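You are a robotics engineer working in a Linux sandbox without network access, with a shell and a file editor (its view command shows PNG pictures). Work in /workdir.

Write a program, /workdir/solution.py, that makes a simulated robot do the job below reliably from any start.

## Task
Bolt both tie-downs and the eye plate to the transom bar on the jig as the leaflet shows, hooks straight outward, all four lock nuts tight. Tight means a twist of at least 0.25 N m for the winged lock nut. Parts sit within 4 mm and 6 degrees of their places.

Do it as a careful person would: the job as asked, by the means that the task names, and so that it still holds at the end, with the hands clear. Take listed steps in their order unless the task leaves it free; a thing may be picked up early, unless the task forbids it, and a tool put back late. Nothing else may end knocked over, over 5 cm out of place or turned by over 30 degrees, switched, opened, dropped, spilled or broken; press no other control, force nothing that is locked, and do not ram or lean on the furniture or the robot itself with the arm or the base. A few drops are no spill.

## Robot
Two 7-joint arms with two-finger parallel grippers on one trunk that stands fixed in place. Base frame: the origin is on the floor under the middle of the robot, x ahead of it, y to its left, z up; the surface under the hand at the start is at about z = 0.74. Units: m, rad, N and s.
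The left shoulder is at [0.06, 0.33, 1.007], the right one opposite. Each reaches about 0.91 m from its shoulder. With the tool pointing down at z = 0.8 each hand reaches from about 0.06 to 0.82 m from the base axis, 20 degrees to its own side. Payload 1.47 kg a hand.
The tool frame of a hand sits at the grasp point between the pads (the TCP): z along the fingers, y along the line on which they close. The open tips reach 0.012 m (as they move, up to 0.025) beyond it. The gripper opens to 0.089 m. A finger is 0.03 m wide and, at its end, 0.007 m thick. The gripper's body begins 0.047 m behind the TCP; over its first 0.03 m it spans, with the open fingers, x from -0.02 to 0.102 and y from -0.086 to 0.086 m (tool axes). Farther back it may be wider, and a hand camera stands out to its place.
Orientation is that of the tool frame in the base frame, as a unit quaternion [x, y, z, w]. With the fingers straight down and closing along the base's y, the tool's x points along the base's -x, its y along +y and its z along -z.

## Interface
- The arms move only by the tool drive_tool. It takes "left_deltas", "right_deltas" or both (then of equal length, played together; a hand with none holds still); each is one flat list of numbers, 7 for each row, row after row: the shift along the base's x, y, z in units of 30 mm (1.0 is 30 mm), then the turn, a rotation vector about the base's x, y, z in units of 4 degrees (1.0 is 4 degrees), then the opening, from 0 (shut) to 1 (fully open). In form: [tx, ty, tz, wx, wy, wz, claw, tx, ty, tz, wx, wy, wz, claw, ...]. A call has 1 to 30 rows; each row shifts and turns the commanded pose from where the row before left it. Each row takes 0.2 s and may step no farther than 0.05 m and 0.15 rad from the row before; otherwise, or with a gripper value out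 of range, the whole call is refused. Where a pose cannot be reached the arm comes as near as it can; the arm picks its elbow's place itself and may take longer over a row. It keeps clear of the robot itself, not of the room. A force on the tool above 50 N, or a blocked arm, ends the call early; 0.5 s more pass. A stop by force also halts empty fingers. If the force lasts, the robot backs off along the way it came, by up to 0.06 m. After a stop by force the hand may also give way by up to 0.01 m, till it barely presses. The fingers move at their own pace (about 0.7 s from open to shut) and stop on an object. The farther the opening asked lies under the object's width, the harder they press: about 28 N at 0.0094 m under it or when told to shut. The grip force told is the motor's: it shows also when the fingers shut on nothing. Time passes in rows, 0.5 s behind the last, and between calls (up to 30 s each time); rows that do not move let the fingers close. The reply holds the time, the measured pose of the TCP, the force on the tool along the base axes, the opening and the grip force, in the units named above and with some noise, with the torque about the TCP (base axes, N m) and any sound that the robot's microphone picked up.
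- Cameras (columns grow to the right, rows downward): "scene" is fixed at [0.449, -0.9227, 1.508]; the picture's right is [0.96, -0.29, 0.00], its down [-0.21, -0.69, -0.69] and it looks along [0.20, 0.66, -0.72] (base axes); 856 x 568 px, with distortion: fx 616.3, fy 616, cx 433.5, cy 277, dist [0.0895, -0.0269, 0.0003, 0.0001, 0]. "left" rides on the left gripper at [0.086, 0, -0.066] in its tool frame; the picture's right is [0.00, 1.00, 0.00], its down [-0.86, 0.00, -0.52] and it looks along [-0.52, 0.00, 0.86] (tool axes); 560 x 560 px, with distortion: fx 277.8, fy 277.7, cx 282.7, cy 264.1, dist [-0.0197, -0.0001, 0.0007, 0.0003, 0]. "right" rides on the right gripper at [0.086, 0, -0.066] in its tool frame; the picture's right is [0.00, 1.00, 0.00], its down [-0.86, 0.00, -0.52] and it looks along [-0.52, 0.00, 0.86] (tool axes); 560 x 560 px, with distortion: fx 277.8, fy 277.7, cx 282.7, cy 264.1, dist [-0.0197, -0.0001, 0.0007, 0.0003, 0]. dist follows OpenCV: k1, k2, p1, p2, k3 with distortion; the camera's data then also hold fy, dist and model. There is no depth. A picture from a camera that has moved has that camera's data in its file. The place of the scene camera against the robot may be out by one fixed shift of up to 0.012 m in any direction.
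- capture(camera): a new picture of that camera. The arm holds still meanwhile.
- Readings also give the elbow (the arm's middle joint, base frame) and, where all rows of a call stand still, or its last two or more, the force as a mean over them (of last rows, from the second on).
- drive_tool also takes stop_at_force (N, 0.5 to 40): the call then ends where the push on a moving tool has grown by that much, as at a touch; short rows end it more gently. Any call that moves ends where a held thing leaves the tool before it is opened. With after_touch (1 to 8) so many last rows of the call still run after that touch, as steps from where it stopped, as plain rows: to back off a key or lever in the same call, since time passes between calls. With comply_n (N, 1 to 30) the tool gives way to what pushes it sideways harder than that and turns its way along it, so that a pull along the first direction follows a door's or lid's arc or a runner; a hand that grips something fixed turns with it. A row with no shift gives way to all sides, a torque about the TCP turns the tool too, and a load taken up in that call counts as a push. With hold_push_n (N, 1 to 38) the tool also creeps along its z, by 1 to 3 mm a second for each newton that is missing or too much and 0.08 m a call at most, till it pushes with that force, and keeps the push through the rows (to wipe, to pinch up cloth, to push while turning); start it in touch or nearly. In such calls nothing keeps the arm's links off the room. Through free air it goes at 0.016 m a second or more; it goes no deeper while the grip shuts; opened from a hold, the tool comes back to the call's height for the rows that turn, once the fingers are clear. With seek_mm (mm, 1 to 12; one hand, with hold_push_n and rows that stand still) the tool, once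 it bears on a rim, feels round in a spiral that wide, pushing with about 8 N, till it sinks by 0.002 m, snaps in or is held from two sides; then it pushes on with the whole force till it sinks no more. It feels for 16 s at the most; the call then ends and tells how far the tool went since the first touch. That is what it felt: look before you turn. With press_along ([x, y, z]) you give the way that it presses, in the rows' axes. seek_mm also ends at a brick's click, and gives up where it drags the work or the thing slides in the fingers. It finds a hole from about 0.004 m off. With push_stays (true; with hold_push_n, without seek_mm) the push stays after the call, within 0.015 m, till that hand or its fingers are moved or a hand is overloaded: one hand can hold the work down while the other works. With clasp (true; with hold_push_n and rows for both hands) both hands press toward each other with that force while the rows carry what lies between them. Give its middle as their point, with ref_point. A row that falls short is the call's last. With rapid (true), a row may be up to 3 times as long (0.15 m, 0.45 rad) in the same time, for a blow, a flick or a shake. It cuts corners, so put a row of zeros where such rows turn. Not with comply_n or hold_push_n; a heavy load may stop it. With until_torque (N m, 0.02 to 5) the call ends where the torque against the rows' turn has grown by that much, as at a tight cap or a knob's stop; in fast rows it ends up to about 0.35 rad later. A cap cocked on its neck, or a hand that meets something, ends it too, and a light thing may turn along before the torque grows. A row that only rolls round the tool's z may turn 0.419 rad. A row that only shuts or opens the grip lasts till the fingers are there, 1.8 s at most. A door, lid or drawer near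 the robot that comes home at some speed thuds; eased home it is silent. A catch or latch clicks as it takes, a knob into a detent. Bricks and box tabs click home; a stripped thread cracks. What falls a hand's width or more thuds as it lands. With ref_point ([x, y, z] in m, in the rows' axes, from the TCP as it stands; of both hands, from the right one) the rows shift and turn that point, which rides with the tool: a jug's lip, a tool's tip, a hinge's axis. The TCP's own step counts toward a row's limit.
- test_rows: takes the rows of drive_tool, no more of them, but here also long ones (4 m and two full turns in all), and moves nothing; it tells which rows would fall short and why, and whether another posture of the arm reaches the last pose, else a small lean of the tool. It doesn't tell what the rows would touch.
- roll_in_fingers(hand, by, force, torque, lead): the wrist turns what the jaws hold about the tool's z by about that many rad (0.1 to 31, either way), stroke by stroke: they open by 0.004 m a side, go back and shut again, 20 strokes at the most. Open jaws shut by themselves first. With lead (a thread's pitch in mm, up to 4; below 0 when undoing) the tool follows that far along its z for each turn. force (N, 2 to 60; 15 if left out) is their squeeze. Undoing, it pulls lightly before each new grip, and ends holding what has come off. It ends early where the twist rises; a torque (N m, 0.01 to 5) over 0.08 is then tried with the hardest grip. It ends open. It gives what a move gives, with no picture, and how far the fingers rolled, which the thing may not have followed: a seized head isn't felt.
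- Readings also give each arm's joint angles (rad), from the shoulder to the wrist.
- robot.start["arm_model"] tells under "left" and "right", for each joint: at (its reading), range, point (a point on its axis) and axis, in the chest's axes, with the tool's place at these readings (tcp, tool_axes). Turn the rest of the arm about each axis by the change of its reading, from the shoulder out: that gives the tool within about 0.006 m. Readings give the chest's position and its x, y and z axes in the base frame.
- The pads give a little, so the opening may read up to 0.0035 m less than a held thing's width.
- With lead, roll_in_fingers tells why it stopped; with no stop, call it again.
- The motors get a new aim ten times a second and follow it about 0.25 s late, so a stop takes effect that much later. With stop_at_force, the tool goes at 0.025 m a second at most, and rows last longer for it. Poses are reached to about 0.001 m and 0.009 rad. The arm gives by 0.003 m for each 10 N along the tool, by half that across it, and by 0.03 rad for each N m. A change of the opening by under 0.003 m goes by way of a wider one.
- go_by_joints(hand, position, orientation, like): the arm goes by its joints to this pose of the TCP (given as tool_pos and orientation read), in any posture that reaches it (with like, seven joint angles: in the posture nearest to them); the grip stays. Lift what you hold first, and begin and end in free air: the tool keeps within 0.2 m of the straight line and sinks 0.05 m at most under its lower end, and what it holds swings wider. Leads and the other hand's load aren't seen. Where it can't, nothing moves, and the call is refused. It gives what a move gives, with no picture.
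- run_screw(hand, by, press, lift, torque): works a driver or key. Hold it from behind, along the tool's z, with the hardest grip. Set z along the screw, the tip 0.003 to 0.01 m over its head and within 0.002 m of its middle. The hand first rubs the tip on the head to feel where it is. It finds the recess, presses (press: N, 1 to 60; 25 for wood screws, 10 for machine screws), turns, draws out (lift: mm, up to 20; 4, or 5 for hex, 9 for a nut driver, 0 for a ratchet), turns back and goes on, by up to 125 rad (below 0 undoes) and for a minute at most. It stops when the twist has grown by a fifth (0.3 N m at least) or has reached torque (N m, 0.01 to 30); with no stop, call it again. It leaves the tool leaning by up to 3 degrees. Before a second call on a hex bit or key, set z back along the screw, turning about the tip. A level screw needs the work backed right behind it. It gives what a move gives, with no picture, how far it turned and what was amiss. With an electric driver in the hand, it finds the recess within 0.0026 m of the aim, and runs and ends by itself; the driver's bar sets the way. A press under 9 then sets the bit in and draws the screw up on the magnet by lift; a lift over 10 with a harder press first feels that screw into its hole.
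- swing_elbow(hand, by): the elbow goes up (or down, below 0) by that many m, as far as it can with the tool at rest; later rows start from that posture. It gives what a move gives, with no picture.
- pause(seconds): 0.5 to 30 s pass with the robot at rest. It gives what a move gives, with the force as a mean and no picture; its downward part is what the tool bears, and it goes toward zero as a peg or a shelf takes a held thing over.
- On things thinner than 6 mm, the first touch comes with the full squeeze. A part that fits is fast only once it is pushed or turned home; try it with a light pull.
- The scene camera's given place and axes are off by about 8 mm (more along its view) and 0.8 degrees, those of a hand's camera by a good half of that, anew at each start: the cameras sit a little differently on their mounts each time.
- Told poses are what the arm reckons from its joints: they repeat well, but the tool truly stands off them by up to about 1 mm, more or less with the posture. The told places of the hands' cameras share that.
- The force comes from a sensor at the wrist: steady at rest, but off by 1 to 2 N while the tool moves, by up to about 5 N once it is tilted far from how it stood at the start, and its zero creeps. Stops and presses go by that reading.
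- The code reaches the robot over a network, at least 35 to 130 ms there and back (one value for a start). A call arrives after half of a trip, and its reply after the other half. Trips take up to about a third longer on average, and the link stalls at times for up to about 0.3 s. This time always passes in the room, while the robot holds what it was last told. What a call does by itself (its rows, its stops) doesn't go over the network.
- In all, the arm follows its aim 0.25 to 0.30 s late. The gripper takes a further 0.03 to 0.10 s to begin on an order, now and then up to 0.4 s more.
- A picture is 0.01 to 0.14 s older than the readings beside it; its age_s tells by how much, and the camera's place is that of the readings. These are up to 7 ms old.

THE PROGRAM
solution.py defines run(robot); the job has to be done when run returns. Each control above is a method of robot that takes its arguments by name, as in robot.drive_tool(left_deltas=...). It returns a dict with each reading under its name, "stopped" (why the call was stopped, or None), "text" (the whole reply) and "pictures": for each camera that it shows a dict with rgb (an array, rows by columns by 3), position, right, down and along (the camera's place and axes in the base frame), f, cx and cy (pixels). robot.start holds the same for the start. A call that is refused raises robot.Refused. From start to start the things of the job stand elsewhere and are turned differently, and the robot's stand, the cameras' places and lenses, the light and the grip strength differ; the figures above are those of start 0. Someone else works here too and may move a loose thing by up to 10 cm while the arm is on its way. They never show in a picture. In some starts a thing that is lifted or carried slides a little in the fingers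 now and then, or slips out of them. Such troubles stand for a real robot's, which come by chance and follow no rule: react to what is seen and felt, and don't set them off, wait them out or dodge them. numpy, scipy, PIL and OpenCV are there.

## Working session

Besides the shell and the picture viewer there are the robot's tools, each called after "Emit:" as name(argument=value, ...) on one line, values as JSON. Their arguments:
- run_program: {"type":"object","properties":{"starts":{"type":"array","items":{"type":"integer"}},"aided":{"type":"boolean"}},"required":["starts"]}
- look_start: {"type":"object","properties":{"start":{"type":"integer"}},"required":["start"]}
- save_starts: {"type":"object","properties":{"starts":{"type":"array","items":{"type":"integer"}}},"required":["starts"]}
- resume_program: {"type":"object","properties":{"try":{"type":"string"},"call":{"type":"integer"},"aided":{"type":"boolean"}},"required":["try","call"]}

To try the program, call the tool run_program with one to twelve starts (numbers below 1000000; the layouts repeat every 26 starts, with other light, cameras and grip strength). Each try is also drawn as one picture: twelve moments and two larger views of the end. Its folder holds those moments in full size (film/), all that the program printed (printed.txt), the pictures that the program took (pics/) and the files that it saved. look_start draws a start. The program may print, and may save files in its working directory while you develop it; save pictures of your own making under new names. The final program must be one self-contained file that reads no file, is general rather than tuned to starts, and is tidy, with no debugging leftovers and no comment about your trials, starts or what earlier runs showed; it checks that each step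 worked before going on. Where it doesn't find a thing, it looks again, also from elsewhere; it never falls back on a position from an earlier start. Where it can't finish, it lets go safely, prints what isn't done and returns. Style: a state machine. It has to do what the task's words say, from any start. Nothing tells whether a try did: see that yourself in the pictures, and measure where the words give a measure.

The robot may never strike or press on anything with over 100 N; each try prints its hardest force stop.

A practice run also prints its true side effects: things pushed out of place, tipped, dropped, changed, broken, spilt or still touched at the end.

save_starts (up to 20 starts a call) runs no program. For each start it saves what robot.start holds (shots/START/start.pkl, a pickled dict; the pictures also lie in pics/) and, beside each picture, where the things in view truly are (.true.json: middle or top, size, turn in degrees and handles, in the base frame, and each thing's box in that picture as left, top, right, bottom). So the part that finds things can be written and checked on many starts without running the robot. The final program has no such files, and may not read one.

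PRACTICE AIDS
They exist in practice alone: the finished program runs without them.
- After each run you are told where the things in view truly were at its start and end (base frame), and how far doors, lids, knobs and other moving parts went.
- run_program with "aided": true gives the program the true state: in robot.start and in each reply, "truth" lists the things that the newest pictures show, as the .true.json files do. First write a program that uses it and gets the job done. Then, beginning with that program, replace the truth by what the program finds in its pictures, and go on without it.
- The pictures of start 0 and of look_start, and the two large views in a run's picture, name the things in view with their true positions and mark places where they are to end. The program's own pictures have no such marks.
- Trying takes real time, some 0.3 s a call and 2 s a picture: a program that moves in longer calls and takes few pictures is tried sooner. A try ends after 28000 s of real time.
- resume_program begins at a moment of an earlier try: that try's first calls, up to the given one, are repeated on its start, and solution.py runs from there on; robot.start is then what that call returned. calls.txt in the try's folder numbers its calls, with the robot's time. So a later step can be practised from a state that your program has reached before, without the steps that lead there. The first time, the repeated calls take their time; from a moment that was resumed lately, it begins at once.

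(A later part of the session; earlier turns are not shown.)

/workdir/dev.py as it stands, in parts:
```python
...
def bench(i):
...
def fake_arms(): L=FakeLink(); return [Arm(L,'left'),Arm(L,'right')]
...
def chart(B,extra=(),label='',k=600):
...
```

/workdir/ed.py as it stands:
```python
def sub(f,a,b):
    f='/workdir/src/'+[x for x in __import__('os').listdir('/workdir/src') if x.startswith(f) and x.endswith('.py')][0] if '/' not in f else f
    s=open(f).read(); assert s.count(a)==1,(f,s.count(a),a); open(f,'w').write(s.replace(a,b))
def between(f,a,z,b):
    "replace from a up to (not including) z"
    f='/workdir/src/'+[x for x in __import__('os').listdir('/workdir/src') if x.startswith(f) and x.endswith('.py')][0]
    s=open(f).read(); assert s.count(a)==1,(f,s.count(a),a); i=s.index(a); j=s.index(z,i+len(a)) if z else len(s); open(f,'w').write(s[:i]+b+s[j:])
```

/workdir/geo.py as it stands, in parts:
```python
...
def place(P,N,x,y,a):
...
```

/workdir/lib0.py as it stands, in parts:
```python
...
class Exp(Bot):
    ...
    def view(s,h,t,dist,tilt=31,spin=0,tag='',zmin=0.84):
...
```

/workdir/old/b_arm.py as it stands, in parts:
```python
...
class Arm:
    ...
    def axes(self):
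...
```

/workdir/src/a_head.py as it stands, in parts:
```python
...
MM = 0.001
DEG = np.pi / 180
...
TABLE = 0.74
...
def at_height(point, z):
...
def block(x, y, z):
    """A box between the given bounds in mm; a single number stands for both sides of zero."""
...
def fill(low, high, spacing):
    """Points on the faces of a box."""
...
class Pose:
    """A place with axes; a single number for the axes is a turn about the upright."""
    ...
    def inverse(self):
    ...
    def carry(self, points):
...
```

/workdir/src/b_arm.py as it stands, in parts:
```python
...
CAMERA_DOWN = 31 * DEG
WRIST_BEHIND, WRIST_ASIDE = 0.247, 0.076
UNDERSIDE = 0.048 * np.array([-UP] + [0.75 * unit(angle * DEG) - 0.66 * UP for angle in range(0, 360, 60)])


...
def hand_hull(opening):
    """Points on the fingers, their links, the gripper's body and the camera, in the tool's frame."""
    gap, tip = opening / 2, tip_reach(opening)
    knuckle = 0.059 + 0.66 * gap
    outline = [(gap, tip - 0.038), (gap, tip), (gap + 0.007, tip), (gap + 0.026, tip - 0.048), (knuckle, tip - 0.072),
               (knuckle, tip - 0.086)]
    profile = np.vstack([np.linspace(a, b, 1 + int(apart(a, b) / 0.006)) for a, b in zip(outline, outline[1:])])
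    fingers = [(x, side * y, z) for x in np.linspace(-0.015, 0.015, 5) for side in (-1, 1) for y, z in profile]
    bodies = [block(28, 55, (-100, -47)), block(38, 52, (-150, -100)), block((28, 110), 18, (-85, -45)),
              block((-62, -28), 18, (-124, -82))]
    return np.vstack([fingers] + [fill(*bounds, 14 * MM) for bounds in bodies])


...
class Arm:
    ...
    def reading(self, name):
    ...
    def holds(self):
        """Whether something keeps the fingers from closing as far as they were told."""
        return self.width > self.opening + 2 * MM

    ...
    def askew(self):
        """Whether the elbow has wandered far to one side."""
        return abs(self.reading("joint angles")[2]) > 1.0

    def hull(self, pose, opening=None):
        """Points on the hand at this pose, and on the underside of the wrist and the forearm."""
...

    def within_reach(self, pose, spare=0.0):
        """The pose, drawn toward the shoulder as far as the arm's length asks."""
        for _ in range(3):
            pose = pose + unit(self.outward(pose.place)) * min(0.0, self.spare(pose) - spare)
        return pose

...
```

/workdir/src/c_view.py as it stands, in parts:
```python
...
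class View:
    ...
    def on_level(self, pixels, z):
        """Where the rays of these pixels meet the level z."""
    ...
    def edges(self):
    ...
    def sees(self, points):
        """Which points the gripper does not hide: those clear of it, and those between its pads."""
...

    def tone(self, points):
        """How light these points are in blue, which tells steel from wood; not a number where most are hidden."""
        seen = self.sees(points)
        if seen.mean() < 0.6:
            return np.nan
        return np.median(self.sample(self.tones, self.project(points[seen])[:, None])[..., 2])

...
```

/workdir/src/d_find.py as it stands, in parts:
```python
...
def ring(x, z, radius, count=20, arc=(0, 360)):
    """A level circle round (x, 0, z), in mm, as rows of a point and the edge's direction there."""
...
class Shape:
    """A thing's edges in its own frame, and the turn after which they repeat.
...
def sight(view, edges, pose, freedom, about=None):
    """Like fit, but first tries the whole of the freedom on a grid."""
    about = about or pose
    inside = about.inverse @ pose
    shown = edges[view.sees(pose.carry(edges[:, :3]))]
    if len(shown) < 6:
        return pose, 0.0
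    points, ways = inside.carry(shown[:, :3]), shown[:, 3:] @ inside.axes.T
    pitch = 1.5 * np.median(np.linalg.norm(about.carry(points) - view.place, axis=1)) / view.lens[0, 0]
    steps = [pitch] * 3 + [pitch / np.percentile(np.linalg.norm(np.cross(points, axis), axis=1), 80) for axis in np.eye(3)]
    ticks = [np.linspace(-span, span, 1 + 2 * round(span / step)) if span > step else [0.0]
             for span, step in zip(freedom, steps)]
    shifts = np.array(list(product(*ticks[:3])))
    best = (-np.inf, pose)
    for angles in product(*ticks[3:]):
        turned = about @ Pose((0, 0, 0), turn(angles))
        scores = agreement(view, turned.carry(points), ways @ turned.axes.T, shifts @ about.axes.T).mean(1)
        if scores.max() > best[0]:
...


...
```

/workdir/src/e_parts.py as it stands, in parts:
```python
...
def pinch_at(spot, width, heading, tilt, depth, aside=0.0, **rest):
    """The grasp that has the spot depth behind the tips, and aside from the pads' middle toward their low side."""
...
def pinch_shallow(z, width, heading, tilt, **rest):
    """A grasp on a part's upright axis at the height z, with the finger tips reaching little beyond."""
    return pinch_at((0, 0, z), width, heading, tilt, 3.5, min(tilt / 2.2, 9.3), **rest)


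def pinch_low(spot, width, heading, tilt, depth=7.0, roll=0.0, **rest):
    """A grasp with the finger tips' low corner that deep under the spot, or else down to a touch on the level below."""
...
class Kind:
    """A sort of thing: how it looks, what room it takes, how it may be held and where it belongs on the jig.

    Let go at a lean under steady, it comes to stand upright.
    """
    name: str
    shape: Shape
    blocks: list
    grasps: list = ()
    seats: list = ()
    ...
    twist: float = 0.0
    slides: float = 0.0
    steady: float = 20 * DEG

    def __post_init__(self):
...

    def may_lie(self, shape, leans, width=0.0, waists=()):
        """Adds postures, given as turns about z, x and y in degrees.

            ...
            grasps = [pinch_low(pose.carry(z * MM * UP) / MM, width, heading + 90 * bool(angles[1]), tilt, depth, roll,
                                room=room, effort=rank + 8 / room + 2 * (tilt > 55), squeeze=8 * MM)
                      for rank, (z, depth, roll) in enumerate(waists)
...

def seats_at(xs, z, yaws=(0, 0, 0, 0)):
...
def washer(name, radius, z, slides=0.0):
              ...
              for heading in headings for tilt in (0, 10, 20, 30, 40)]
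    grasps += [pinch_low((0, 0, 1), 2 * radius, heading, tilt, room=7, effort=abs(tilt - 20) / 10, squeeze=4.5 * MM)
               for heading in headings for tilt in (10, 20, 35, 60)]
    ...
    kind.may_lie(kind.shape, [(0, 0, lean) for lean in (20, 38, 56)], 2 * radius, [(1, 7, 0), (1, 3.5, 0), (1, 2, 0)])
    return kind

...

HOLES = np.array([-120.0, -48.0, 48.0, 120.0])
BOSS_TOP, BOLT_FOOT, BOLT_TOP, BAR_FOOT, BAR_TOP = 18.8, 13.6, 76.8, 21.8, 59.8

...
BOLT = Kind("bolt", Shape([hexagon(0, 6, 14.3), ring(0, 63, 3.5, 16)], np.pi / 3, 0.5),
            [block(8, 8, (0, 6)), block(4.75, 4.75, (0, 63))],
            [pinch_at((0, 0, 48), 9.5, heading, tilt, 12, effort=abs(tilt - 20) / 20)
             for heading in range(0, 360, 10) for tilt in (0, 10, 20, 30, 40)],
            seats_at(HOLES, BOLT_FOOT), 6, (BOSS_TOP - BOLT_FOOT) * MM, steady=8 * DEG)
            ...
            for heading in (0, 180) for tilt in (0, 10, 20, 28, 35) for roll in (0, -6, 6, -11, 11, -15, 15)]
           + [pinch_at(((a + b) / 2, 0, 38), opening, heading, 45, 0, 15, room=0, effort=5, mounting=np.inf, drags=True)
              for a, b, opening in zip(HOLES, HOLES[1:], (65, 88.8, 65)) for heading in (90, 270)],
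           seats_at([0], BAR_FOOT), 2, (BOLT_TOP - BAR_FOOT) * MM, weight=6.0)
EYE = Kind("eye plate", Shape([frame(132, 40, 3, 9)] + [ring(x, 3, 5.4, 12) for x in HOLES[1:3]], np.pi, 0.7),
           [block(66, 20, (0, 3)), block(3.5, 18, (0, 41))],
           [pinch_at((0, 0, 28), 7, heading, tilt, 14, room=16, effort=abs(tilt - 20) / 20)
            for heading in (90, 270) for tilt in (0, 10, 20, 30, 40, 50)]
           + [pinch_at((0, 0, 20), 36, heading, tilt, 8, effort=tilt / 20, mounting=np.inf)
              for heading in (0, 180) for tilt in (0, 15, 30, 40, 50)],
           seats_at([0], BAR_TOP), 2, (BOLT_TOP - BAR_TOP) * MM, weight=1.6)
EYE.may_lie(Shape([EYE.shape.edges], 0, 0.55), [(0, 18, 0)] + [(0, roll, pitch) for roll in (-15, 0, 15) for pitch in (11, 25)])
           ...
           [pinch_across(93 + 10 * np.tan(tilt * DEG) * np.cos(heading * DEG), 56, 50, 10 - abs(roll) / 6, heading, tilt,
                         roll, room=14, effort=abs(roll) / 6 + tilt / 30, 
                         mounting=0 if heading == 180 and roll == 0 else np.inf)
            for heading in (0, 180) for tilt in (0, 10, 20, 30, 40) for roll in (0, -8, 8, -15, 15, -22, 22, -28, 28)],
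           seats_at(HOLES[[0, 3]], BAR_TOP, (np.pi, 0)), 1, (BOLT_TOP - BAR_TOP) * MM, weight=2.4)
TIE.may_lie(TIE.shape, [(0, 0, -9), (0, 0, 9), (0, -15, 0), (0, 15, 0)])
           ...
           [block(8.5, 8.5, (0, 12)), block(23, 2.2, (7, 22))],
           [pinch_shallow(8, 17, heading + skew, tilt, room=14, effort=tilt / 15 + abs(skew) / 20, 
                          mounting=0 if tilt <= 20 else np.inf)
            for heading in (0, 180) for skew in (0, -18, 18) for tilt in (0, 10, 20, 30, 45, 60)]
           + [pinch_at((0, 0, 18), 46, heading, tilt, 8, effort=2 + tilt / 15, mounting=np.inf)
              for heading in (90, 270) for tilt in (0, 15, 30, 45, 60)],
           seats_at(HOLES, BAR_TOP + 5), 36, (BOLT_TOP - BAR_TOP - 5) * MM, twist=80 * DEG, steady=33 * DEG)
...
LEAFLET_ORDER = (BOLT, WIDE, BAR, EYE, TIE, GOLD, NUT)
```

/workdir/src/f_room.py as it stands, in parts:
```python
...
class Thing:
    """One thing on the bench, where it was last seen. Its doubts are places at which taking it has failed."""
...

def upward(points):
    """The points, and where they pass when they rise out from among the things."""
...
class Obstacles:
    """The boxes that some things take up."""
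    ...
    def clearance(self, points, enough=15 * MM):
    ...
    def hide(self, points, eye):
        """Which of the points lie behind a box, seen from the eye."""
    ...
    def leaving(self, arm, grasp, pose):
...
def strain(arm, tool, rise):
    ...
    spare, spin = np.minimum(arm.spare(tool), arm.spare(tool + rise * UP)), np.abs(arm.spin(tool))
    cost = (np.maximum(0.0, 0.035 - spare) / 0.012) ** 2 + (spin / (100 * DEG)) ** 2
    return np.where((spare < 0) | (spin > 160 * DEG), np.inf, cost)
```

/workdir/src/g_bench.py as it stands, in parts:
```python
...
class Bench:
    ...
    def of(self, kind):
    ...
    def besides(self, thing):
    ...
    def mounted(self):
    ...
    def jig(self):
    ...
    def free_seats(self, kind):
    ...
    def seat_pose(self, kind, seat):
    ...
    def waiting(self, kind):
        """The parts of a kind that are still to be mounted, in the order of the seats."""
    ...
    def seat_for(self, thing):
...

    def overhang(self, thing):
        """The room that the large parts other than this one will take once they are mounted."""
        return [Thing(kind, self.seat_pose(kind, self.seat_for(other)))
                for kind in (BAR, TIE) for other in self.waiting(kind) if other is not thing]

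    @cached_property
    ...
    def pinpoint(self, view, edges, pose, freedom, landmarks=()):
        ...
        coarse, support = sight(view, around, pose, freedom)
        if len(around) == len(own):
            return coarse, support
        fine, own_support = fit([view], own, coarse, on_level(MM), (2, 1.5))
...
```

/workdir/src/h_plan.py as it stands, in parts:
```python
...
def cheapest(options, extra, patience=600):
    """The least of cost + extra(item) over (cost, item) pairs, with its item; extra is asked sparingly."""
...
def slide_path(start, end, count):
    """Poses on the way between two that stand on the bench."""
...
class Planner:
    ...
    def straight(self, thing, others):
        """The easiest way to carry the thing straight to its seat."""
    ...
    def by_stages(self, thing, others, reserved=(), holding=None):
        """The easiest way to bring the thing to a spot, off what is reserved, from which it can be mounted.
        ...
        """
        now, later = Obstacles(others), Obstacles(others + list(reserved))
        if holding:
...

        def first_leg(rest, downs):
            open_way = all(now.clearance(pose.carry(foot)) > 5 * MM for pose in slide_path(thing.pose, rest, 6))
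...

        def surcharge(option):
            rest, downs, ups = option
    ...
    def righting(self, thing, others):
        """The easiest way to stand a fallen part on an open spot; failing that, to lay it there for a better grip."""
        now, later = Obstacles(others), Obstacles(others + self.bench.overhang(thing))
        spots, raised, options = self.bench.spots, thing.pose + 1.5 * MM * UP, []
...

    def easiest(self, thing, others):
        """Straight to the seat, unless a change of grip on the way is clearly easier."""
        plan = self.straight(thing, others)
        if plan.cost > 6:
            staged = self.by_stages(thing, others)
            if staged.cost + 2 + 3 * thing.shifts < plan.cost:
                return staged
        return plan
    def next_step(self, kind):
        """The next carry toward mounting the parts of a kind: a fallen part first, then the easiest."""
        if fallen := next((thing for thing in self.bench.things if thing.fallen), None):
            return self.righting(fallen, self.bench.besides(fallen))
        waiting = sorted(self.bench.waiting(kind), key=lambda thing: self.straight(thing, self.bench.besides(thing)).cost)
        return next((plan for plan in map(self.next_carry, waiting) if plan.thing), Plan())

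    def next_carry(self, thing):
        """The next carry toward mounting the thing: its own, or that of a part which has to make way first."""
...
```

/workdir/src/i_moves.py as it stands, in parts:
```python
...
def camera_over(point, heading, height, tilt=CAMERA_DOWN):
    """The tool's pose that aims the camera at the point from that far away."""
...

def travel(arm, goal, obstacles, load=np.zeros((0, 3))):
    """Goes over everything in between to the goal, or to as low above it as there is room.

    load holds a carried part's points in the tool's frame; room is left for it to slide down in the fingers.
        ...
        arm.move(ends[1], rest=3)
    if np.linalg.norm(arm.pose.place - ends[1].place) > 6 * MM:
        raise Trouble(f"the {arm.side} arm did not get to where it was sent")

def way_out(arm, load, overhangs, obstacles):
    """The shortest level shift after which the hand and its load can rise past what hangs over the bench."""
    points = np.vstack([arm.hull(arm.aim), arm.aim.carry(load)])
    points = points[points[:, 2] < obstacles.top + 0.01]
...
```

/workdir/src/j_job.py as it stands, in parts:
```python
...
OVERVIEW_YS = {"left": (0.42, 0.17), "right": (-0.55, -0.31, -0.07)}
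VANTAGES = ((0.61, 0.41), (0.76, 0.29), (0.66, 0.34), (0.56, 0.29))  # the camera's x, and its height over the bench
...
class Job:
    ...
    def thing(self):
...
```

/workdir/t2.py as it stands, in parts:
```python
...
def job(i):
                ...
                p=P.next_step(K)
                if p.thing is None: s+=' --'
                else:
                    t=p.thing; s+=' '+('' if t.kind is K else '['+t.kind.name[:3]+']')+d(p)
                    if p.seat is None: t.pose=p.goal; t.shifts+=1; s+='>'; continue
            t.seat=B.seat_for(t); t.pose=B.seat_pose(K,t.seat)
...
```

```bash
cd /workdir; export OMP_NUM_THREADS=1; grep -h TRIAL runs/027*/log.txt | cut -d' ' -f4- | grep -v "^[a-z]* 0 " | sort -k4,4 -k2,2n | grep light | cut -c1-90; grep -h TRIAL runs/027*/log.txt | cut -d' ' -f4- | awk '$2>0{k=$2" "$4; n[k]++; s[k]+=$7; k="press "$3; n[k]++; s[k]+=$7; k=$1; n[k]++; s[k]+=$7} END{for(k in n) print k, s[k]"/"n[k]}' | sort
```

```text
gold 8 0 light 0 0 0 [np.float64(0.8), np.float64(-2.4)] -1.36 0.10 2.30 1.7
gold 8 0 light 1 1 1 [np.float64(-0.1), np.float64(-0.8)] -1.16 0.40 -0.10 7.1
gold 8 0 light 1 1 1 [np.float64(0.8), np.float64(-0.7)] -1.06 -0.10 0.00 3.9
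gold 8 1.50 light 1 1 1 [np.float64(-0.1), np.float64(-0.8)] -1.26 2.00 4.60 5.6
gold 8 1.50 light 1 1 1 [np.float64(0.1), np.float64(-0.7)] -1.16 1.70 3.40 5.5
gold 8 1.50 light 1 1 1 [np.float64(0.4), np.float64(-0.8)] -1.26 3.90 3.10 8.4
gold 8 4 light 0 0 0 the part has slipped out of the fingers
gold 8 4 light 1 1 1 [np.float64(-0.4), np.float64(-0.8)] -0.26 6.50 6.80 7.1
wide 8 0 light 1 1 1 [np.float64(0.3), np.float64(-1.6)] -1.20 1.20 3.40 3.5
wide 8 0 light 1 1 1 [np.float64(0.6), np.float64(-1.7)] -1.40 0.30 2.40 3.6
wide 8 1.50 light 0 0 0 the part has slipped out of the fingers
wide 8 1.50 light 1 1 1 [np.float64(1.3), np.float64(-1.7)] -1.30 2.80 5.50 3.7
wide 8 4 light 1 1 1 [np.float64(-0.4), np.float64(-1.6)] -2.00 6.30 7.60 3.6
gold 20 0 light 1 1 1 [np.float64(0.4), np.float64(-0.7)] -1.15 -0.20 -0.60 4.1
gold 20 0 light 1 1 1 [np.float64(0.4), np.float64(-0.8)] -1.25 0.20 0.10 4.7
gold 20 0 light 1 1 1 [np.float64(0.8), np.float64(-0.8)] -1.35 -0.10 2.10 8.4
gold 20 1.50 light 1 1 1 [np.float64(-0.1), np.float64(-0.8)] -1.65 3.50 3.70 4.5
gold 20 1.50 light 1 1 1 [np.float64(-0.8), np.float64(-0.8)] -1.45 1.70 3.90 6.3
gold 20 1.50 light 1 1 1 [np.float64(0.4), np.float64(-0.8)] -0.25 1.60 3.70 5.8
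gold 20 4 light 1 1 1 [np.float64(0.1), np.float64(-0.7)] -1.05 6.00 5.80 5.6
gold 20 4 light 1 1 1 [np.float64(1.2), np.float64(-0.8)] -1.65 6.40 6.90 6.3
wide 20 0 light 1 1 1 [np.float64(0.3), np.float64(-1.6)] -1.60 -0.20 2.30 3.2
wide 20 0 light 1 1 1 [np.float64(0.8), np.float64(-1.6)] -0.00 -0.50 1.60 3.3
wide 20 1.50 light 1 1 1 [np.float64(0.0), np.float64(-1.6)] -0.20 1.80 4.50 4.1
wide 20 1.50 light 1 1 1 [np.float64(1.2), np.float64(-1.6)] -1.80 2.10 4.20 4.6
wide 20 4 light 1 1 1 [np.float64(-0.9), np.float64(-1.7)] -1.40 7.30 8.70 4.3
wide 20 4 light 1 1 1 [np.float64(0.1), np.float64(-1.6)] -1.80 5.90 6.80 5.1
wide 20 4 light 1 1 1 [np.float64(0.4), np.float64(-1.6)] -0.40 5.80 7.40 2.7
wide 20 4 light 1 1 1 [np.float64(0.8), np.float64(-1.2)] -1.60 7.40 9.00 3.3
gold 35 1.50 light 1 1 1 [np.float64(-0.7), np.float64(-0.7)] -1.22 1.70 3.50 6.3
gold 35 1.50 light 1 1 1 [np.float64(0.8), np.float64(-0.8)] 0.08 2.10 4.20 7.9
gold 35 4 light 1 1 1 [np.float64(-0.8), np.float64(-0.8)] -1.22 6.50 5.90 7.3
gold 35 4 light 1 1 1 [np.float64(0.4), np.float64(-0.3)] -1.62 6.90 6.20 6.8
wide 35 0 light 1 1 1 [np.float64(0.6), np.float64(-1.7)] -1.42 0.10 0.50 1.7
wide 35 1.50 light 0 0 0 the part has slipped out of the fingers
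wide 35 1.50 light 0 0 0 the part has slipped out of the fingers
wide 35 1.50 light 1 1 1 [np.float64(-0.4), np.float64(-1.2)] -0.42 2.80 2.90 6.6
wide 35 4 light 0 0 0 the part has slipped out of the fingers
wide 35 4 light 1 1 1 [np.float64(-0.6), np.float64(-1.7)] -1.42 7.00 7.30 2.9
20 direct 8/12
20 light 16/16
20 staged 6/10
35 direct 7/9
35 light 7/10
35 staged 5/7
8 direct 8/11
8 light 10/13
8 staged 11/13
gold 43/52
press 0 27/33
press 1.50 25/35
press 4 26/33
wide 35/49
```

```bash
cd /workdir; export OMP_NUM_THREADS=1; cat > e1.py <<'E'
from ed import *
# ---- arms
sub('b_','WRIST_BEHIND, WRIST_ASIDE = 0.247, 0.076\n','WRIST_BEHIND, WRIST_ASIDE = 0.247, 0.076\nUPPER_ARM, FOREARM, FOREARM_KINK = 0.298, 0.351, 12.7 * DEG\n')
sub('b_','fill(*bounds, 14 * MM) for bounds in bodies','fill(*bounds, 9.4 * MM) for bounds in bodies')
sub('b_','self.width > self.opening + 2 * MM','self.width > self.opening + 1.1 * MM')
sub('b_','''        """Whether the elbow has wandered far to one side."""
        return abs(self.reading("joint angles")[2]) > 1.0
''','''        """Whether the elbow has wandered far to one side, or the wrist has rolled over."""
        joints = self.reading("joint angles")
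        return abs(joints[2]) > 1.0 or abs(joints[4]) > 1.4 or joints[5] < 0
''')
sub('b_','''    def within_reach(self''','''    def bend(self, pose):
        """How far the wrist is bent down at this pose; where it comes straight, it is apt to roll over."""
        along = pose.axes[:, 2]
        offset = pose.place - WRIST_BEHIND * along - self.shoulder
        level = np.hypot(offset[..., 0], offset[..., 1])
        pitch = np.arctan2(offset[..., :2] @ along[:2] / level, -along[2])
        out, up = level - WRIST_ASIDE * np.cos(pitch), offset[..., 2] - WRIST_ASIDE * np.sin(pitch)
        span = np.hypot(out, up)
        sag = np.arccos(np.clip((span ** 2 + FOREARM ** 2 - UPPER_ARM ** 2) / (2 * span * FOREARM), -1, 1))
        return np.arctan2(out, -up) - sag - FOREARM_KINK - pitch

    def within_reach(self''')
# ---- room
sub('f_','''+ (spin / (100 * DEG)) ** 2
''','''+ (spin / (100 * DEG)) ** 2
    cost += 8 * np.maximum(0.0, 0.2 - arm.bend(tool))
''')
sub('f_','''def upward(points):''','''def with_shadows(things):
    """The things, and once more on the bench those that hang over it."""
    return things + [Thing(thing.kind, Pose(at_height(thing.pose.place, TABLE), thing.pose.axes)) for thing in things
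                     if thing.kind in (BAR, TIE) and thing.pose.place[2] > TABLE + 0.02]


def upward(points):''')
# ---- moves
sub('i_','''def travel(arm''','''def gaze(arm, point, heading, height, tilt):
    """Like camera_over, with as much of the tilt as leaves the wrist bent."""
    while arm.bend(tool := camera_over(point, heading, height, tilt)) < 0.15 and tilt > 0:
        tilt -= 3 * DEG
    return tool


def travel(arm''')
sub('i_','''    """Goes over everything in between to the goal, or to as low above it as there is room.
''','''    """Goes over everything in between to the goal, or to as low above it as there is room. Returns whether it arrived.
''')
between('i_','    if np.linalg.norm(arm.pose.place - ends[1].place) > 6 * MM:','\n\ndef way_out','''    arrived = np.linalg.norm(arm.pose.place - ends[1].place) < 6 * MM
    if not arrived:
        arm.aim = arm.pose
    return arrived
''')
# ---- parts
sub('e_','''    slides: float = 0.0
    steady''','''    slides: float = 0.0
    play: tuple = None
    steady''')
sub('e_','''    Let go at a lean under steady, it comes to stand upright.
''','''    Its play is how far it may be off in the fingers, if the camera can tell that. Let go at a lean under steady, it
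    comes to stand upright.
''')
sub('e_','3.5, min(tilt / 2.2, 9.3), **rest)','3.5, np.clip(tilt / 2.2, -9.3, 9.3), **rest)')
sub('e_','def may_lie(self, shape, leans, width=0.0, waists=()):','def may_lie(self, shape, leans, width=0.0, waists=(), squeeze=8 * MM):')
sub('e_','(tilt > 55), squeeze=8 * MM)','(tilt > 55), squeeze=squeeze)')
between('e_','    grasps += [pinch_low((0, 0, 1)','    return kind','''    grasps += [pinch_low((0, 0, 1), 2 * radius, heading, tilt, room=7, effort=abs(abs(tilt) - 20) / 8, squeeze=LIGHT,
                         mounting=0 if 0 < tilt < 55 else np.inf)
               for heading in headings for tilt in (-20, 10, 20, 35, 60)]
    kind = Kind(name, Shape([ring(0, 2, radius, 32), ring(0, 1.9, 5.85, 16)], 0.0, 0.7),
                [block(0.9 * radius, 0.9 * radius, (0, 2))], grasps, seats_at(HOLES, z), 36, (BOLT_TOP - z) * MM,
                slides=slides, play=on_level(4 * MM), steady=45 * DEG)
    kind.may_lie(kind.shape, [(0, 0, lean) for lean in (20, 38, 56)], 2 * radius,
                 [(1, 7, 0), (1, 3.5, 0), (1, 2, 0)], LIGHT)
''')
sub('e_','HOLES = np.array(','''def pivoting(pitch, yaw):
    """The play of a large part: it may slide and pivot between the pads."""
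    return 4 * MM, 1.5 * MM, 9 * MM, 0, pitch * DEG, yaw * DEG


LIGHT = 3.2 * MM  # a squeeze under which the pads do not ride over a washer's rim
HOLES = np.array(''')
sub('e_','(BOLT_TOP - BAR_FOOT) * MM, weight=6.0)','(BOLT_TOP - BAR_FOOT) * MM, weight=6.0, play=pivoting(1.5, 0.3))')
sub('e_','(BOLT_TOP - BAR_TOP) * MM, weight=1.6)','(BOLT_TOP - BAR_TOP) * MM, weight=1.6, play=pivoting(5, 0.5))')
sub('e_','1, (BOLT_TOP - BAR_TOP) * MM, weight=2.4)','1, (BOLT_TOP - BAR_TOP) * MM, weight=2.4,\n           play=pivoting(4, 0.7))')
sub('e_','''room=14, effort=tilt / 15 + abs(skew) / 20, 
                          mounting=0 if tilt <= 20 else np.inf)
            for heading in (0, 180) for skew in (0, -18, 18) for tilt in (0, 10, 20, 30, 45, 60)]
           + [pinch_at((0, 0, 18), 46, heading, tilt, 8, effort=2 + tilt / 15, mounting=np.inf)
              for heading in (90, 270) for tilt in (0, 15, 30, 45, 60)],''','''room=14, effort=abs(tilt) / 15 + abs(skew) / 20,
                          mounting=0 if 0 <= tilt <= 20 else np.inf)
            for heading in (0, 180) for skew in (0, -18, 18) for tilt in (-28, -15, 0, 10, 20, 30, 45, 60)]
           + [pinch_at((0, 0, 18), 46, heading, tilt, 8, effort=2 + abs(tilt) / 15, mounting=np.inf)
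              for heading in (90, 270) for tilt in (-28, -15, 0, 15, 30, 45, 60)],''')
sub('e_','''pinch_at(((a + b) / 2, 0, 38), opening''','''pinch_at(((a + b) / 2, 0, 38 - HOOKED), opening''')
sub('e_','BOSS_TOP, BOLT_FOOT,','HOOKED = 9  # how deep the finger tips go into the bar\'s holes\nBOSS_TOP, BOLT_FOOT,')
sub('e_','effort=abs(roll) / 6 + tilt / 30, \n','effort=abs(roll) / 6 + tilt / 30,\n')
# ---- finding
sub('d_','''    shown = edges[view.sees(pose.carry(edges[:, :3]))]
''','''    shown = view.showing(edges, pose)
''')
sub('c_','''    def tone(self, points):''','''    def showing(self, edges, pose):
        """Those of the edges, given in the frame of the pose, that the gripper does not hide."""
        return edges[self.sees(pose.carry(edges[:, :3]))] if len(edges) else edges

    def tone(self, points):''')
sub('g_','''        if len(around) == len(own):
            return''','''        if len(own) in (0, len(around)):
            return''')
sub('g_','''    def overhang(self, thing):
        """The room that the large parts other than this one will take once they are mounted."""
        return [Thing(kind, self.seat_pose(kind, self.seat_for(other)))
                for kind in (BAR, TIE) for other in self.waiting(kind) if other is not thing]
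''','''    def seated(self, thing):
        """The part as it will stand once it is mounted."""
        return Thing(thing.kind, self.seat_pose(thing.kind, self.seat_for(thing)))

    def notice_seat(self, thing):
        """Counts the part as mounted if it has been found on a free seat. Returns whether it has."""
        for seat in self.free_seats(thing.kind):
            if np.linalg.norm(thing.pose.place - self.seat_pose(thing.kind, seat).place) < 4 * MM and not thing.fallen:
                thing.seat = seat
        return thing.seat is not None

    def overhang(self, thing):
        """The room that the large parts other than this one will take once they are mounted."""
        return [self.seated(other) for kind in (BAR, TIE) for other in self.waiting(kind) if other is not thing]
''')
# ---- planning
sub('h_','now, later = Obstacles(others), Obstacles(others + list(reserved))','now, later = Obstacles(others), Obstacles(with_shadows(others + list(reserved)))')
sub('h_','Obstacles(others + self.bench.overhang(thing))','Obstacles(with_shadows(others + self.bench.overhang(thing)))')
between('h_','        def first_leg(rest, downs):','        def surcharge','''        def putting(rest, leg):
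            _, arm, grasp = leg
            if grasp.drags and any(now.clearance(pose.carry(foot)) < 5 * MM
                                   or now.clearance(arm.hull(pose @ grasp.tool, grasp.width)) < 5 * MM
                                   for pose in [thing.pose] + slide_path(thing.pose, rest, 6)):
                return np.inf
            return now.leaving(arm, grasp, rest)

        def first_leg(rest, downs):
            return cheapest(zip(downs - downs.min(), firsts), partial(putting, rest))

''')
between('h_','    def next_carry(self, thing):',None,'''    def shut_in(self, other, thing):
        """Whether the other part would be hard to take once the thing and the large parts before its turn are on."""
        earlier = LEAFLET_ORDER[:LEAFLET_ORDER.index(other.kind)]
        coming = [part for kind in (BAR, EYE, TIE) for part in self.bench.waiting(kind) if part is thing or kind in earlier]
        assembly = [self.bench.seated(part) for part in coming]
        gap = Obstacles(with_shadows(assembly) if other.loose else assembly).clearance(other.hull, 0.25)
        if not 6 * MM < gap < 0.25:
            return gap < 0.25
        rest = [one for one in self.bench.besides(other) if one not in coming]
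        if not other.loose:
            return self.easiest(other, rest + assembly).cost > 20
        inward = -np.sign(self.bench.jig.pose.inverse.carry(other.pose.place)[1]) * self.bench.jig.pose.axes[:, 1]
        cost = self.easiest(other, rest + [replace(part, pose=part.pose - 5 * MM * inward) for part in assembly]).cost
        return cost > 9 and cost > self.easiest(other, rest).cost + 2

    def next_carry(self, thing):
        """The next carry toward mounting the thing: its own, or that of a part which has to make way first."""
        others = self.bench.besides(thing)
        plan = self.easiest(thing, others)
        for other in [other for other in others if other.kind.grasps and other.seat is None and other.shifts < 3]:
            rest, eased = [one for one in others if one is not other], plan
            if other.loose and plan.cost > 8 and Obstacles([thing]).clearance(other.hull, 0.1) < 0.1:
                eased = self.easiest(thing, rest)
            if eased.cost < plan.cost - 4 or thing.kind in (BAR, TIE) and self.shut_in(other, thing):
                way = slide_path(thing.pose, eased.goal, 4) if eased.goal and eased.seat is None else []
                aside = self.by_stages(other, rest + [thing], [Thing(thing.kind, pose) for pose in way]
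                                       + self.bench.overhang(other))
                if aside.thing:
                    return aside
        return plan
''')
E
python3 e1.py; python3 - <<'E'
from dev import *
for a in fake_arms():
    print([[round(float(a.bend(camera_over(np.array([x,y,TABLE]),0,h))),2) for y in OVERVIEW_YS[a.side]] for x,h in VANTAGES], a.bend(a.home))
print(len(hand_hull(0.03)))
E
(time python3 t2.py BOLT WIDE BAR EYE TIE GOLD NUT) 2>&1 | cut -c1-260
```

```text
[[0.58, 0.61], [0.36, 0.39], [0.39, 0.42], [0.21, 0.25]] 1.0106918477410565
[[0.65, 0.57, 0.68], [0.45, 0.34, 0.49], [0.46, 0.37, 0.5], [0.29, 0.19, 0.33]] 1.0106918477410565
1430
 0 | bol l20:0 l20:0 r20:0 r20:0 | wid r20:0 r20:0 l20:1 l20:1 | bar [win]r0:4>r20/15:10>r0:1 | eye r30:1 | tie l0:2 r30:4>r0:2 | gol l20:3 l20:3 r20:3 r20:3 | win r0:1 r10:2 r10:2 r30:7>r0:1 43s
 1 | bol l20:0 l20:0 l20:0 r20:0 | wid l20:0 l20:1 l20:1 l30:2 | bar [eye]r0:1>[win]r45:9>l28/15:16>l20:1 | eye r20:0 | tie l20:1 r0:3>r0:2 | gol r20:3 r20:3 l20:3 r20:3 | win r0:1 r0:2 l0:3 r20:4 39s
 2 | bol r20:0 r20:0 r20:0 r20:0 | wid r20:0 r20:0 l20:0 l20:1 | bar [tie]l0:3>lD45:13>l28:2 | eye r30:3 | tie l0:1 r20:4>r0:2 | gol r20:3 l20:3 l20:3 r20:3 | win r0:1 r0:2 r10:2 r20:6 36s
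 3 | bol l20:0 r20:0 r20:0 r20:0 | wid r20:0 l20:1 r30:1 l30:1 | bar [eye]r20:2>[tie]r10:3>rD45:24>r35/6:10 | eye r20:0 | tie r0:1 l10/8:5>l30:2 | gol r20:3 r20:3 r20:3 r20:3 | win r0:1 r10:2 r20:3 r15:8>l20:4 41s
 4 | bol l20:0 l20:0 l20:0 l20:0 | wid l20:0 l20:0 l20:1 l20:1 | bar [win]r30:5>[win]r0:2>l20/15:8>l20:1 | eye r20:0 | tie l10:1 r40:5>r0:1 | gol l20:3 l20:3 l20:3 l20:3 | win r0:1 l10:2 r10:2 l45:6>l0:1 41s
 5 | bol l20:0 l20:0 r20:0 r20:0 | wid r20:0 r20:0 r20:0 l20:0 | bar [win]r0:1>r20/15:8>r0:1 | eye r30:3 | tie l10:3>l10:2 r20:4>r0:2 | gol l20:3 r20:3 r20:3 r20:3 | win r0:1 r0:1 r10:2 r20:5 41s
 6 | bol r20:0 r20:0 r20:0 r20:0 | wid l20:0 l20:1 r20:1 l20:1 | bar [win]r0:1>rD45:20>l28/6:7 | eye r20:0 | tie l0:2 r10:3>r0:2 | gol r20:3 l20:3 l20:3 r20:3 | win r0:1 r0:1 r10:3 l10:5 43s
 7 | bol r20:0 r20:0 l20:0 l20:0 | wid l20:0 l20:1 r20:1 l20:1 | bar [win]r0:3>r28/15:8>r10:1 | eye r20:1 | tie l0:1 r20:3>r0:2 | gol r20:3 l20:3 r20:3 r20:3 | win r0:2 l0:2 r0:2 l30:8>r10:2 48s
 8 | bol r20:0 r20:0 r20:0 r20:0 | wid r20:0 l20:1 l20:1 r20:0 | bar [tie]l0:3>[win]r0:1>[win]r0:2>[win]r0:1>r28/15:12>r0:1 | eye r30:5 | tie l0:1 r20:4>r0:2 | gol l20:3 l20:3 r20:3 r20:3 | win r0:1 r0:1 r10:2 r20:3 57s
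 9 | bol r20:0 r20:0 r20:0 r20:0 | wid l20:0 l20:1 l30:2 l40:2 | bar [tie]l10/8:7>[win]r15:6>lD45:17>l28:5 | eye r10:1 | tie l0:1 r20:4>r0:2 | gol r20:3 l20:3 l20:3 r20:3 | win r0:2 r0:2 l0:2 l20:4 42s
10 | bol l20:0 l20:0 r20:0 r20:0 | wid r20:0 r20:0 l20:1 l20:1 | bar r28/6:8 | eye r30:3 | tie r10:2 l30:4>l0:2 | gol r20:3 r20:3 r20:3 r20:3 | win r0:2 r10:2 r10:2 r0:5 24s
11 | bol r20:0 r20:0 r20:0 r20:0 | wid r20:0 l20:0 l20:1 r20:0 | bar [gol]r20:1>[win]r0:1>[win]r10:4>lD45:16>l28:3 | eye r15:2>r20:0 | tie l0:1 r20:4>r0:2 | gol l20:3 r20:3 r30:4 -- | win r0:1 r0:2 r20:4 r15:5>l0:1 73s
12 | bol r20:0 r20:0 r20:0 l20:0 | wid l20:0 l20:0 l20:0 l20:0 | bar [win]r0:3>lD45:19>l20/6:8 | eye r20:1 | tie r20:3>r0:2 l30:6>l0:2 | gol l20:3 l20:3 l20:3 l20:3 | win l0:1 l0:1 r0:2 r10:3 38s
13 | bol r20:0 r20:0 r20:0 l20:0 | wid l20:0 l20:1 r30:1 l40:2 | bar lD45:44>[tie]r20:7>r35/11:16>r28:2 | eye r20:1 | tie r0:2 l30:4 | gol l20:3 r20:3 r20:3 r20:3 | win r10:2 r20:4 r0:5>l20:3 r45:7>r10:2 32s
14 | bol r20:0 l20:0 l20:0 r20:0 | wid l20:0 l20:1 l20:1 r30:2 | bar [tie]l10:2>[win]r0:3>r35/15:13>r20:1 | eye r20:1 | tie l0:1 r0:3>r0:2 | gol r20:3 r20:3 r20:3 r20:3 | win r0:2 r10:3 l0:4 l45:7>r0:1 57s
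15 | bol l20:0 r20:0 r20:0 r20:0 | wid r20:0 r20:0 l20:0 r30:1 | bar [eye]r20:2>-- | eye r20:0 | tie r10:3>r0:3 l10:4>l30:2 | gol r20:3 r20:3 r20:3 r20:3 | win r0:1 r10:2 r20:6 r45:11>r20:3 31s
16 | bol r20:0 r20:0 r20:0 l20:0 | wid l20:0 l20:0 l20:1 l20:1 | bar l35/6:9 | eye r15:1>r20:0 | tie r0:2 l0:2 | gol l20:3 l20:3 l20:3 l20:3 | win r0:2 r20:6 r45:9>r10:2 r20:5>l0:1 25s
17 | bol r20:0 r20:0 r20:0 r20:0 | wid r20:0 r20:0 l20:0 l20:1 | bar [tie]l0:4>lD45:20>l35/6:8 | eye r20:0 | tie l0:1 r10:3>r0:2 | gol l20:3 l20:3 r20:3 r20:3 | win r0:1 r0:1 l20:3 r15:7>r0:1 43s
18 | bol r20:0 r20:0 r20:0 r20:0 | wid l20:0 l20:1 l30:1 l40:2 | bar [eye]r10:2>[win]r0:2>r28/15:14>r0:1 | eye r20:0 | tie r30:5>r0:2 l20/28:10>l20:1 | gol l20:3 r20:3 r30:4 r30:5 | win l0:1 r10:2 r10:2 r0:2 49s
19 | bol r20:0 r20:0 r20:0 r20:0 | wid r20:0 r20:0 l20:0 l20:1 | bar [eye]r0:4>[win]r0:1>[win]r20:4>r28/15:8>r0:1 | eye r20:0 | tie l40:3 r20:4>r0:2 | gol r20:3 l20:3 l20:3 r20:3 | win r0:1 r10:2 r10:2 l0:4 46s
20 | bol r20:0 r20:0 r20:0 l20:0 | wid l20:0 l20:0 l20:1 l20:1 | bar [win]l0:4>l35/6:6 | eye r20:0 | tie l30:2 r40:3 | gol l20:3 l20:3 r20:3 l20:3 | win r0:1 l0:1 l0:1 r10:2 22s
21 | bol l20:0 l20:0 r20:0 r20:0 | wid l20:0 r20:0 l20:0 r30:1 | bar [win]r0:3>r35/15:24>r28:5 | eye r15:3>r20:0 | tie l10:1 r20:4>r0:2 | gol r20:3 r20:3 l20:3 l20:3 | win l10:2 r10:2 r20:4 r0:4>l20:3 40s
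22 | bol l20:0 l20:0 l20:0 r20:0 | wid r20:0 l20:0 l20:1 l20:1 | bar [tie]l0:3>[win]r0:2>r20/11:6>r20:1 | eye r40:3 | tie l0:1 r10:3>r0:2 | gol r20:3 r20:3 r20:3 r20:3 | win r0:2 r0:2 l0:2 r10:2 37s
23 | bol r20:0 r20:0 r20:0 r20:0 | wid r20:0 l20:1 l20:0 r20:1 | bar [win]r0:1>[win]r0:2>[win]r10:4>rD45:17>r28/6:8 | eye r50:9>r20:0 | tie l30:6 r40:7>r0:2 | gol r20:3 r20:3 r20:3 r20:3 | win r0:1 r0:1 r0:2 r10:4 58s
24 | bol r20:0 r20:0 r20:0 r20:0 | wid r20:0 r20:0 r20:0 r20:0 | bar [eye]r20:1>rD45:29>r10/6:14 | eye r20:0 | tie r40/8:6>r0:2 l0/8:5>l40:2 | gol r20:3 r20:3 r20:3 r20:3 | win r0:1 r0:1 r20:4 r20:4 38s
25 | bol l20:0 l20:0 l20:0 r20:0 | wid r20:0 l20:0 l20:1 l20:1 | bar [tie]l0:2>[eye]r0:1>rD45:16>r28/6:8 | eye r20:0 | tie l0:1 r0:3 | gol r20:3 l20:3 r20:3 r20:3 | win r0:1 l10:2 r10:3 r30:6>r0:1 34s

real	9m6.108s
user	17m36.868s
sys	0m12.453s
```

```bash
cd /workdir; export OMP_NUM_THREADS=1; sed -i 's/t.pose=p.goal; t.shifts+=1;/t.lay(p.goal); t.rack=None;/' t2.py; python3 - <<'E'
s=open('t2.py').read()
s=s.replace("if p.thing is None: s+=' --'","if p.thing is None: s+=' --'; cv2.imwrite(f'view/c{i}.png',chart(B,B.waiting(K),str(i)))")
open('t2.py','w').write(s)
E
rm -f view/c1[15].png; python3 t2.py BAR TIE GOLD 11 15; python3 - <<'E'
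import cv2,os,numpy as np
cv2.imwrite('view/a.png',np.vstack([cv2.imread(f) for f in ('view/c11.png','view/c15.png') if os.path.exists(f)]))
E
```

```text
11 | bar [gol]r20:1>[win]r0:1>[win]r10:4>lD45:16>l28:3 | tie l0:1 r20:4>r0:2 | gol l20:3 r20:3 r20:3 r30:4 57s
15 | bar [eye]r20:2>-- | tie r10:3>r0:3 l10:4>l30:2 | gol r20:3 r20:3 r20:3 r20:3 27s
```

View /workdir/view/a.png

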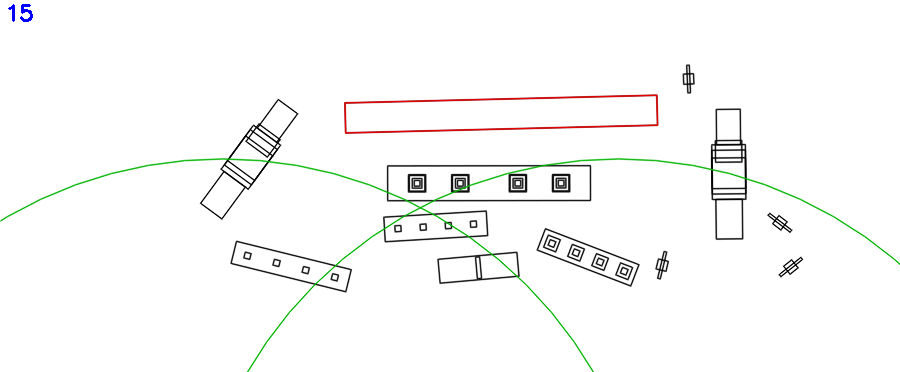

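```bash
cd /workdir; export OMP_NUM_THREADS=1; cat > e1.py <<'E'
from ed import *
sub('h_','''    def easiest(self, thing, others):
        """Straight to the seat, unless a change of grip on the way is clearly easier."""
        plan = self.straight(thing, others)
        if plan.cost > 6:
            staged = self.by_stages(thing, others)
''','''    def easiest(self, thing, others):
        """Straight to the seat, unless a change of grip on the way is clearly easier."""
        bolts = [self.bench.seated(bolt) for bolt in self.bench.waiting(BOLT) if thing.kind is BAR]
        plan = self.straight(thing, others + bolts)
        if plan.cost > 6:
            staged = self.by_stages(thing, others, bolts)
''')
sub('h_','''        """The next carry toward mounting the parts of a kind: a fallen part first, then the easiest."""
''','''        """The next carry toward mounting the parts of a kind: a fallen part first, then the easiest.

        The bar's way is made ready before the first bolt goes in, since a loose bolt is easily knocked over.
        """
''')
sub('h_','''        waiting = sorted(self.bench.waiting(kind)''','''        if len(self.bench.mounted) == 1 and (ahead := self.next_carry(*self.bench.of(BAR))).thing and ahead.seat is None:
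            return ahead
        waiting = sorted(self.bench.waiting(kind)''')
E
python3 e1.py; (time python3 t2.py BOLT WIDE BAR) 2>&1 | cut -c1-260
```

```text
Still running in the background as job /tmp/bash_jobs.1000/12a64911e419 (pid 10301).
```

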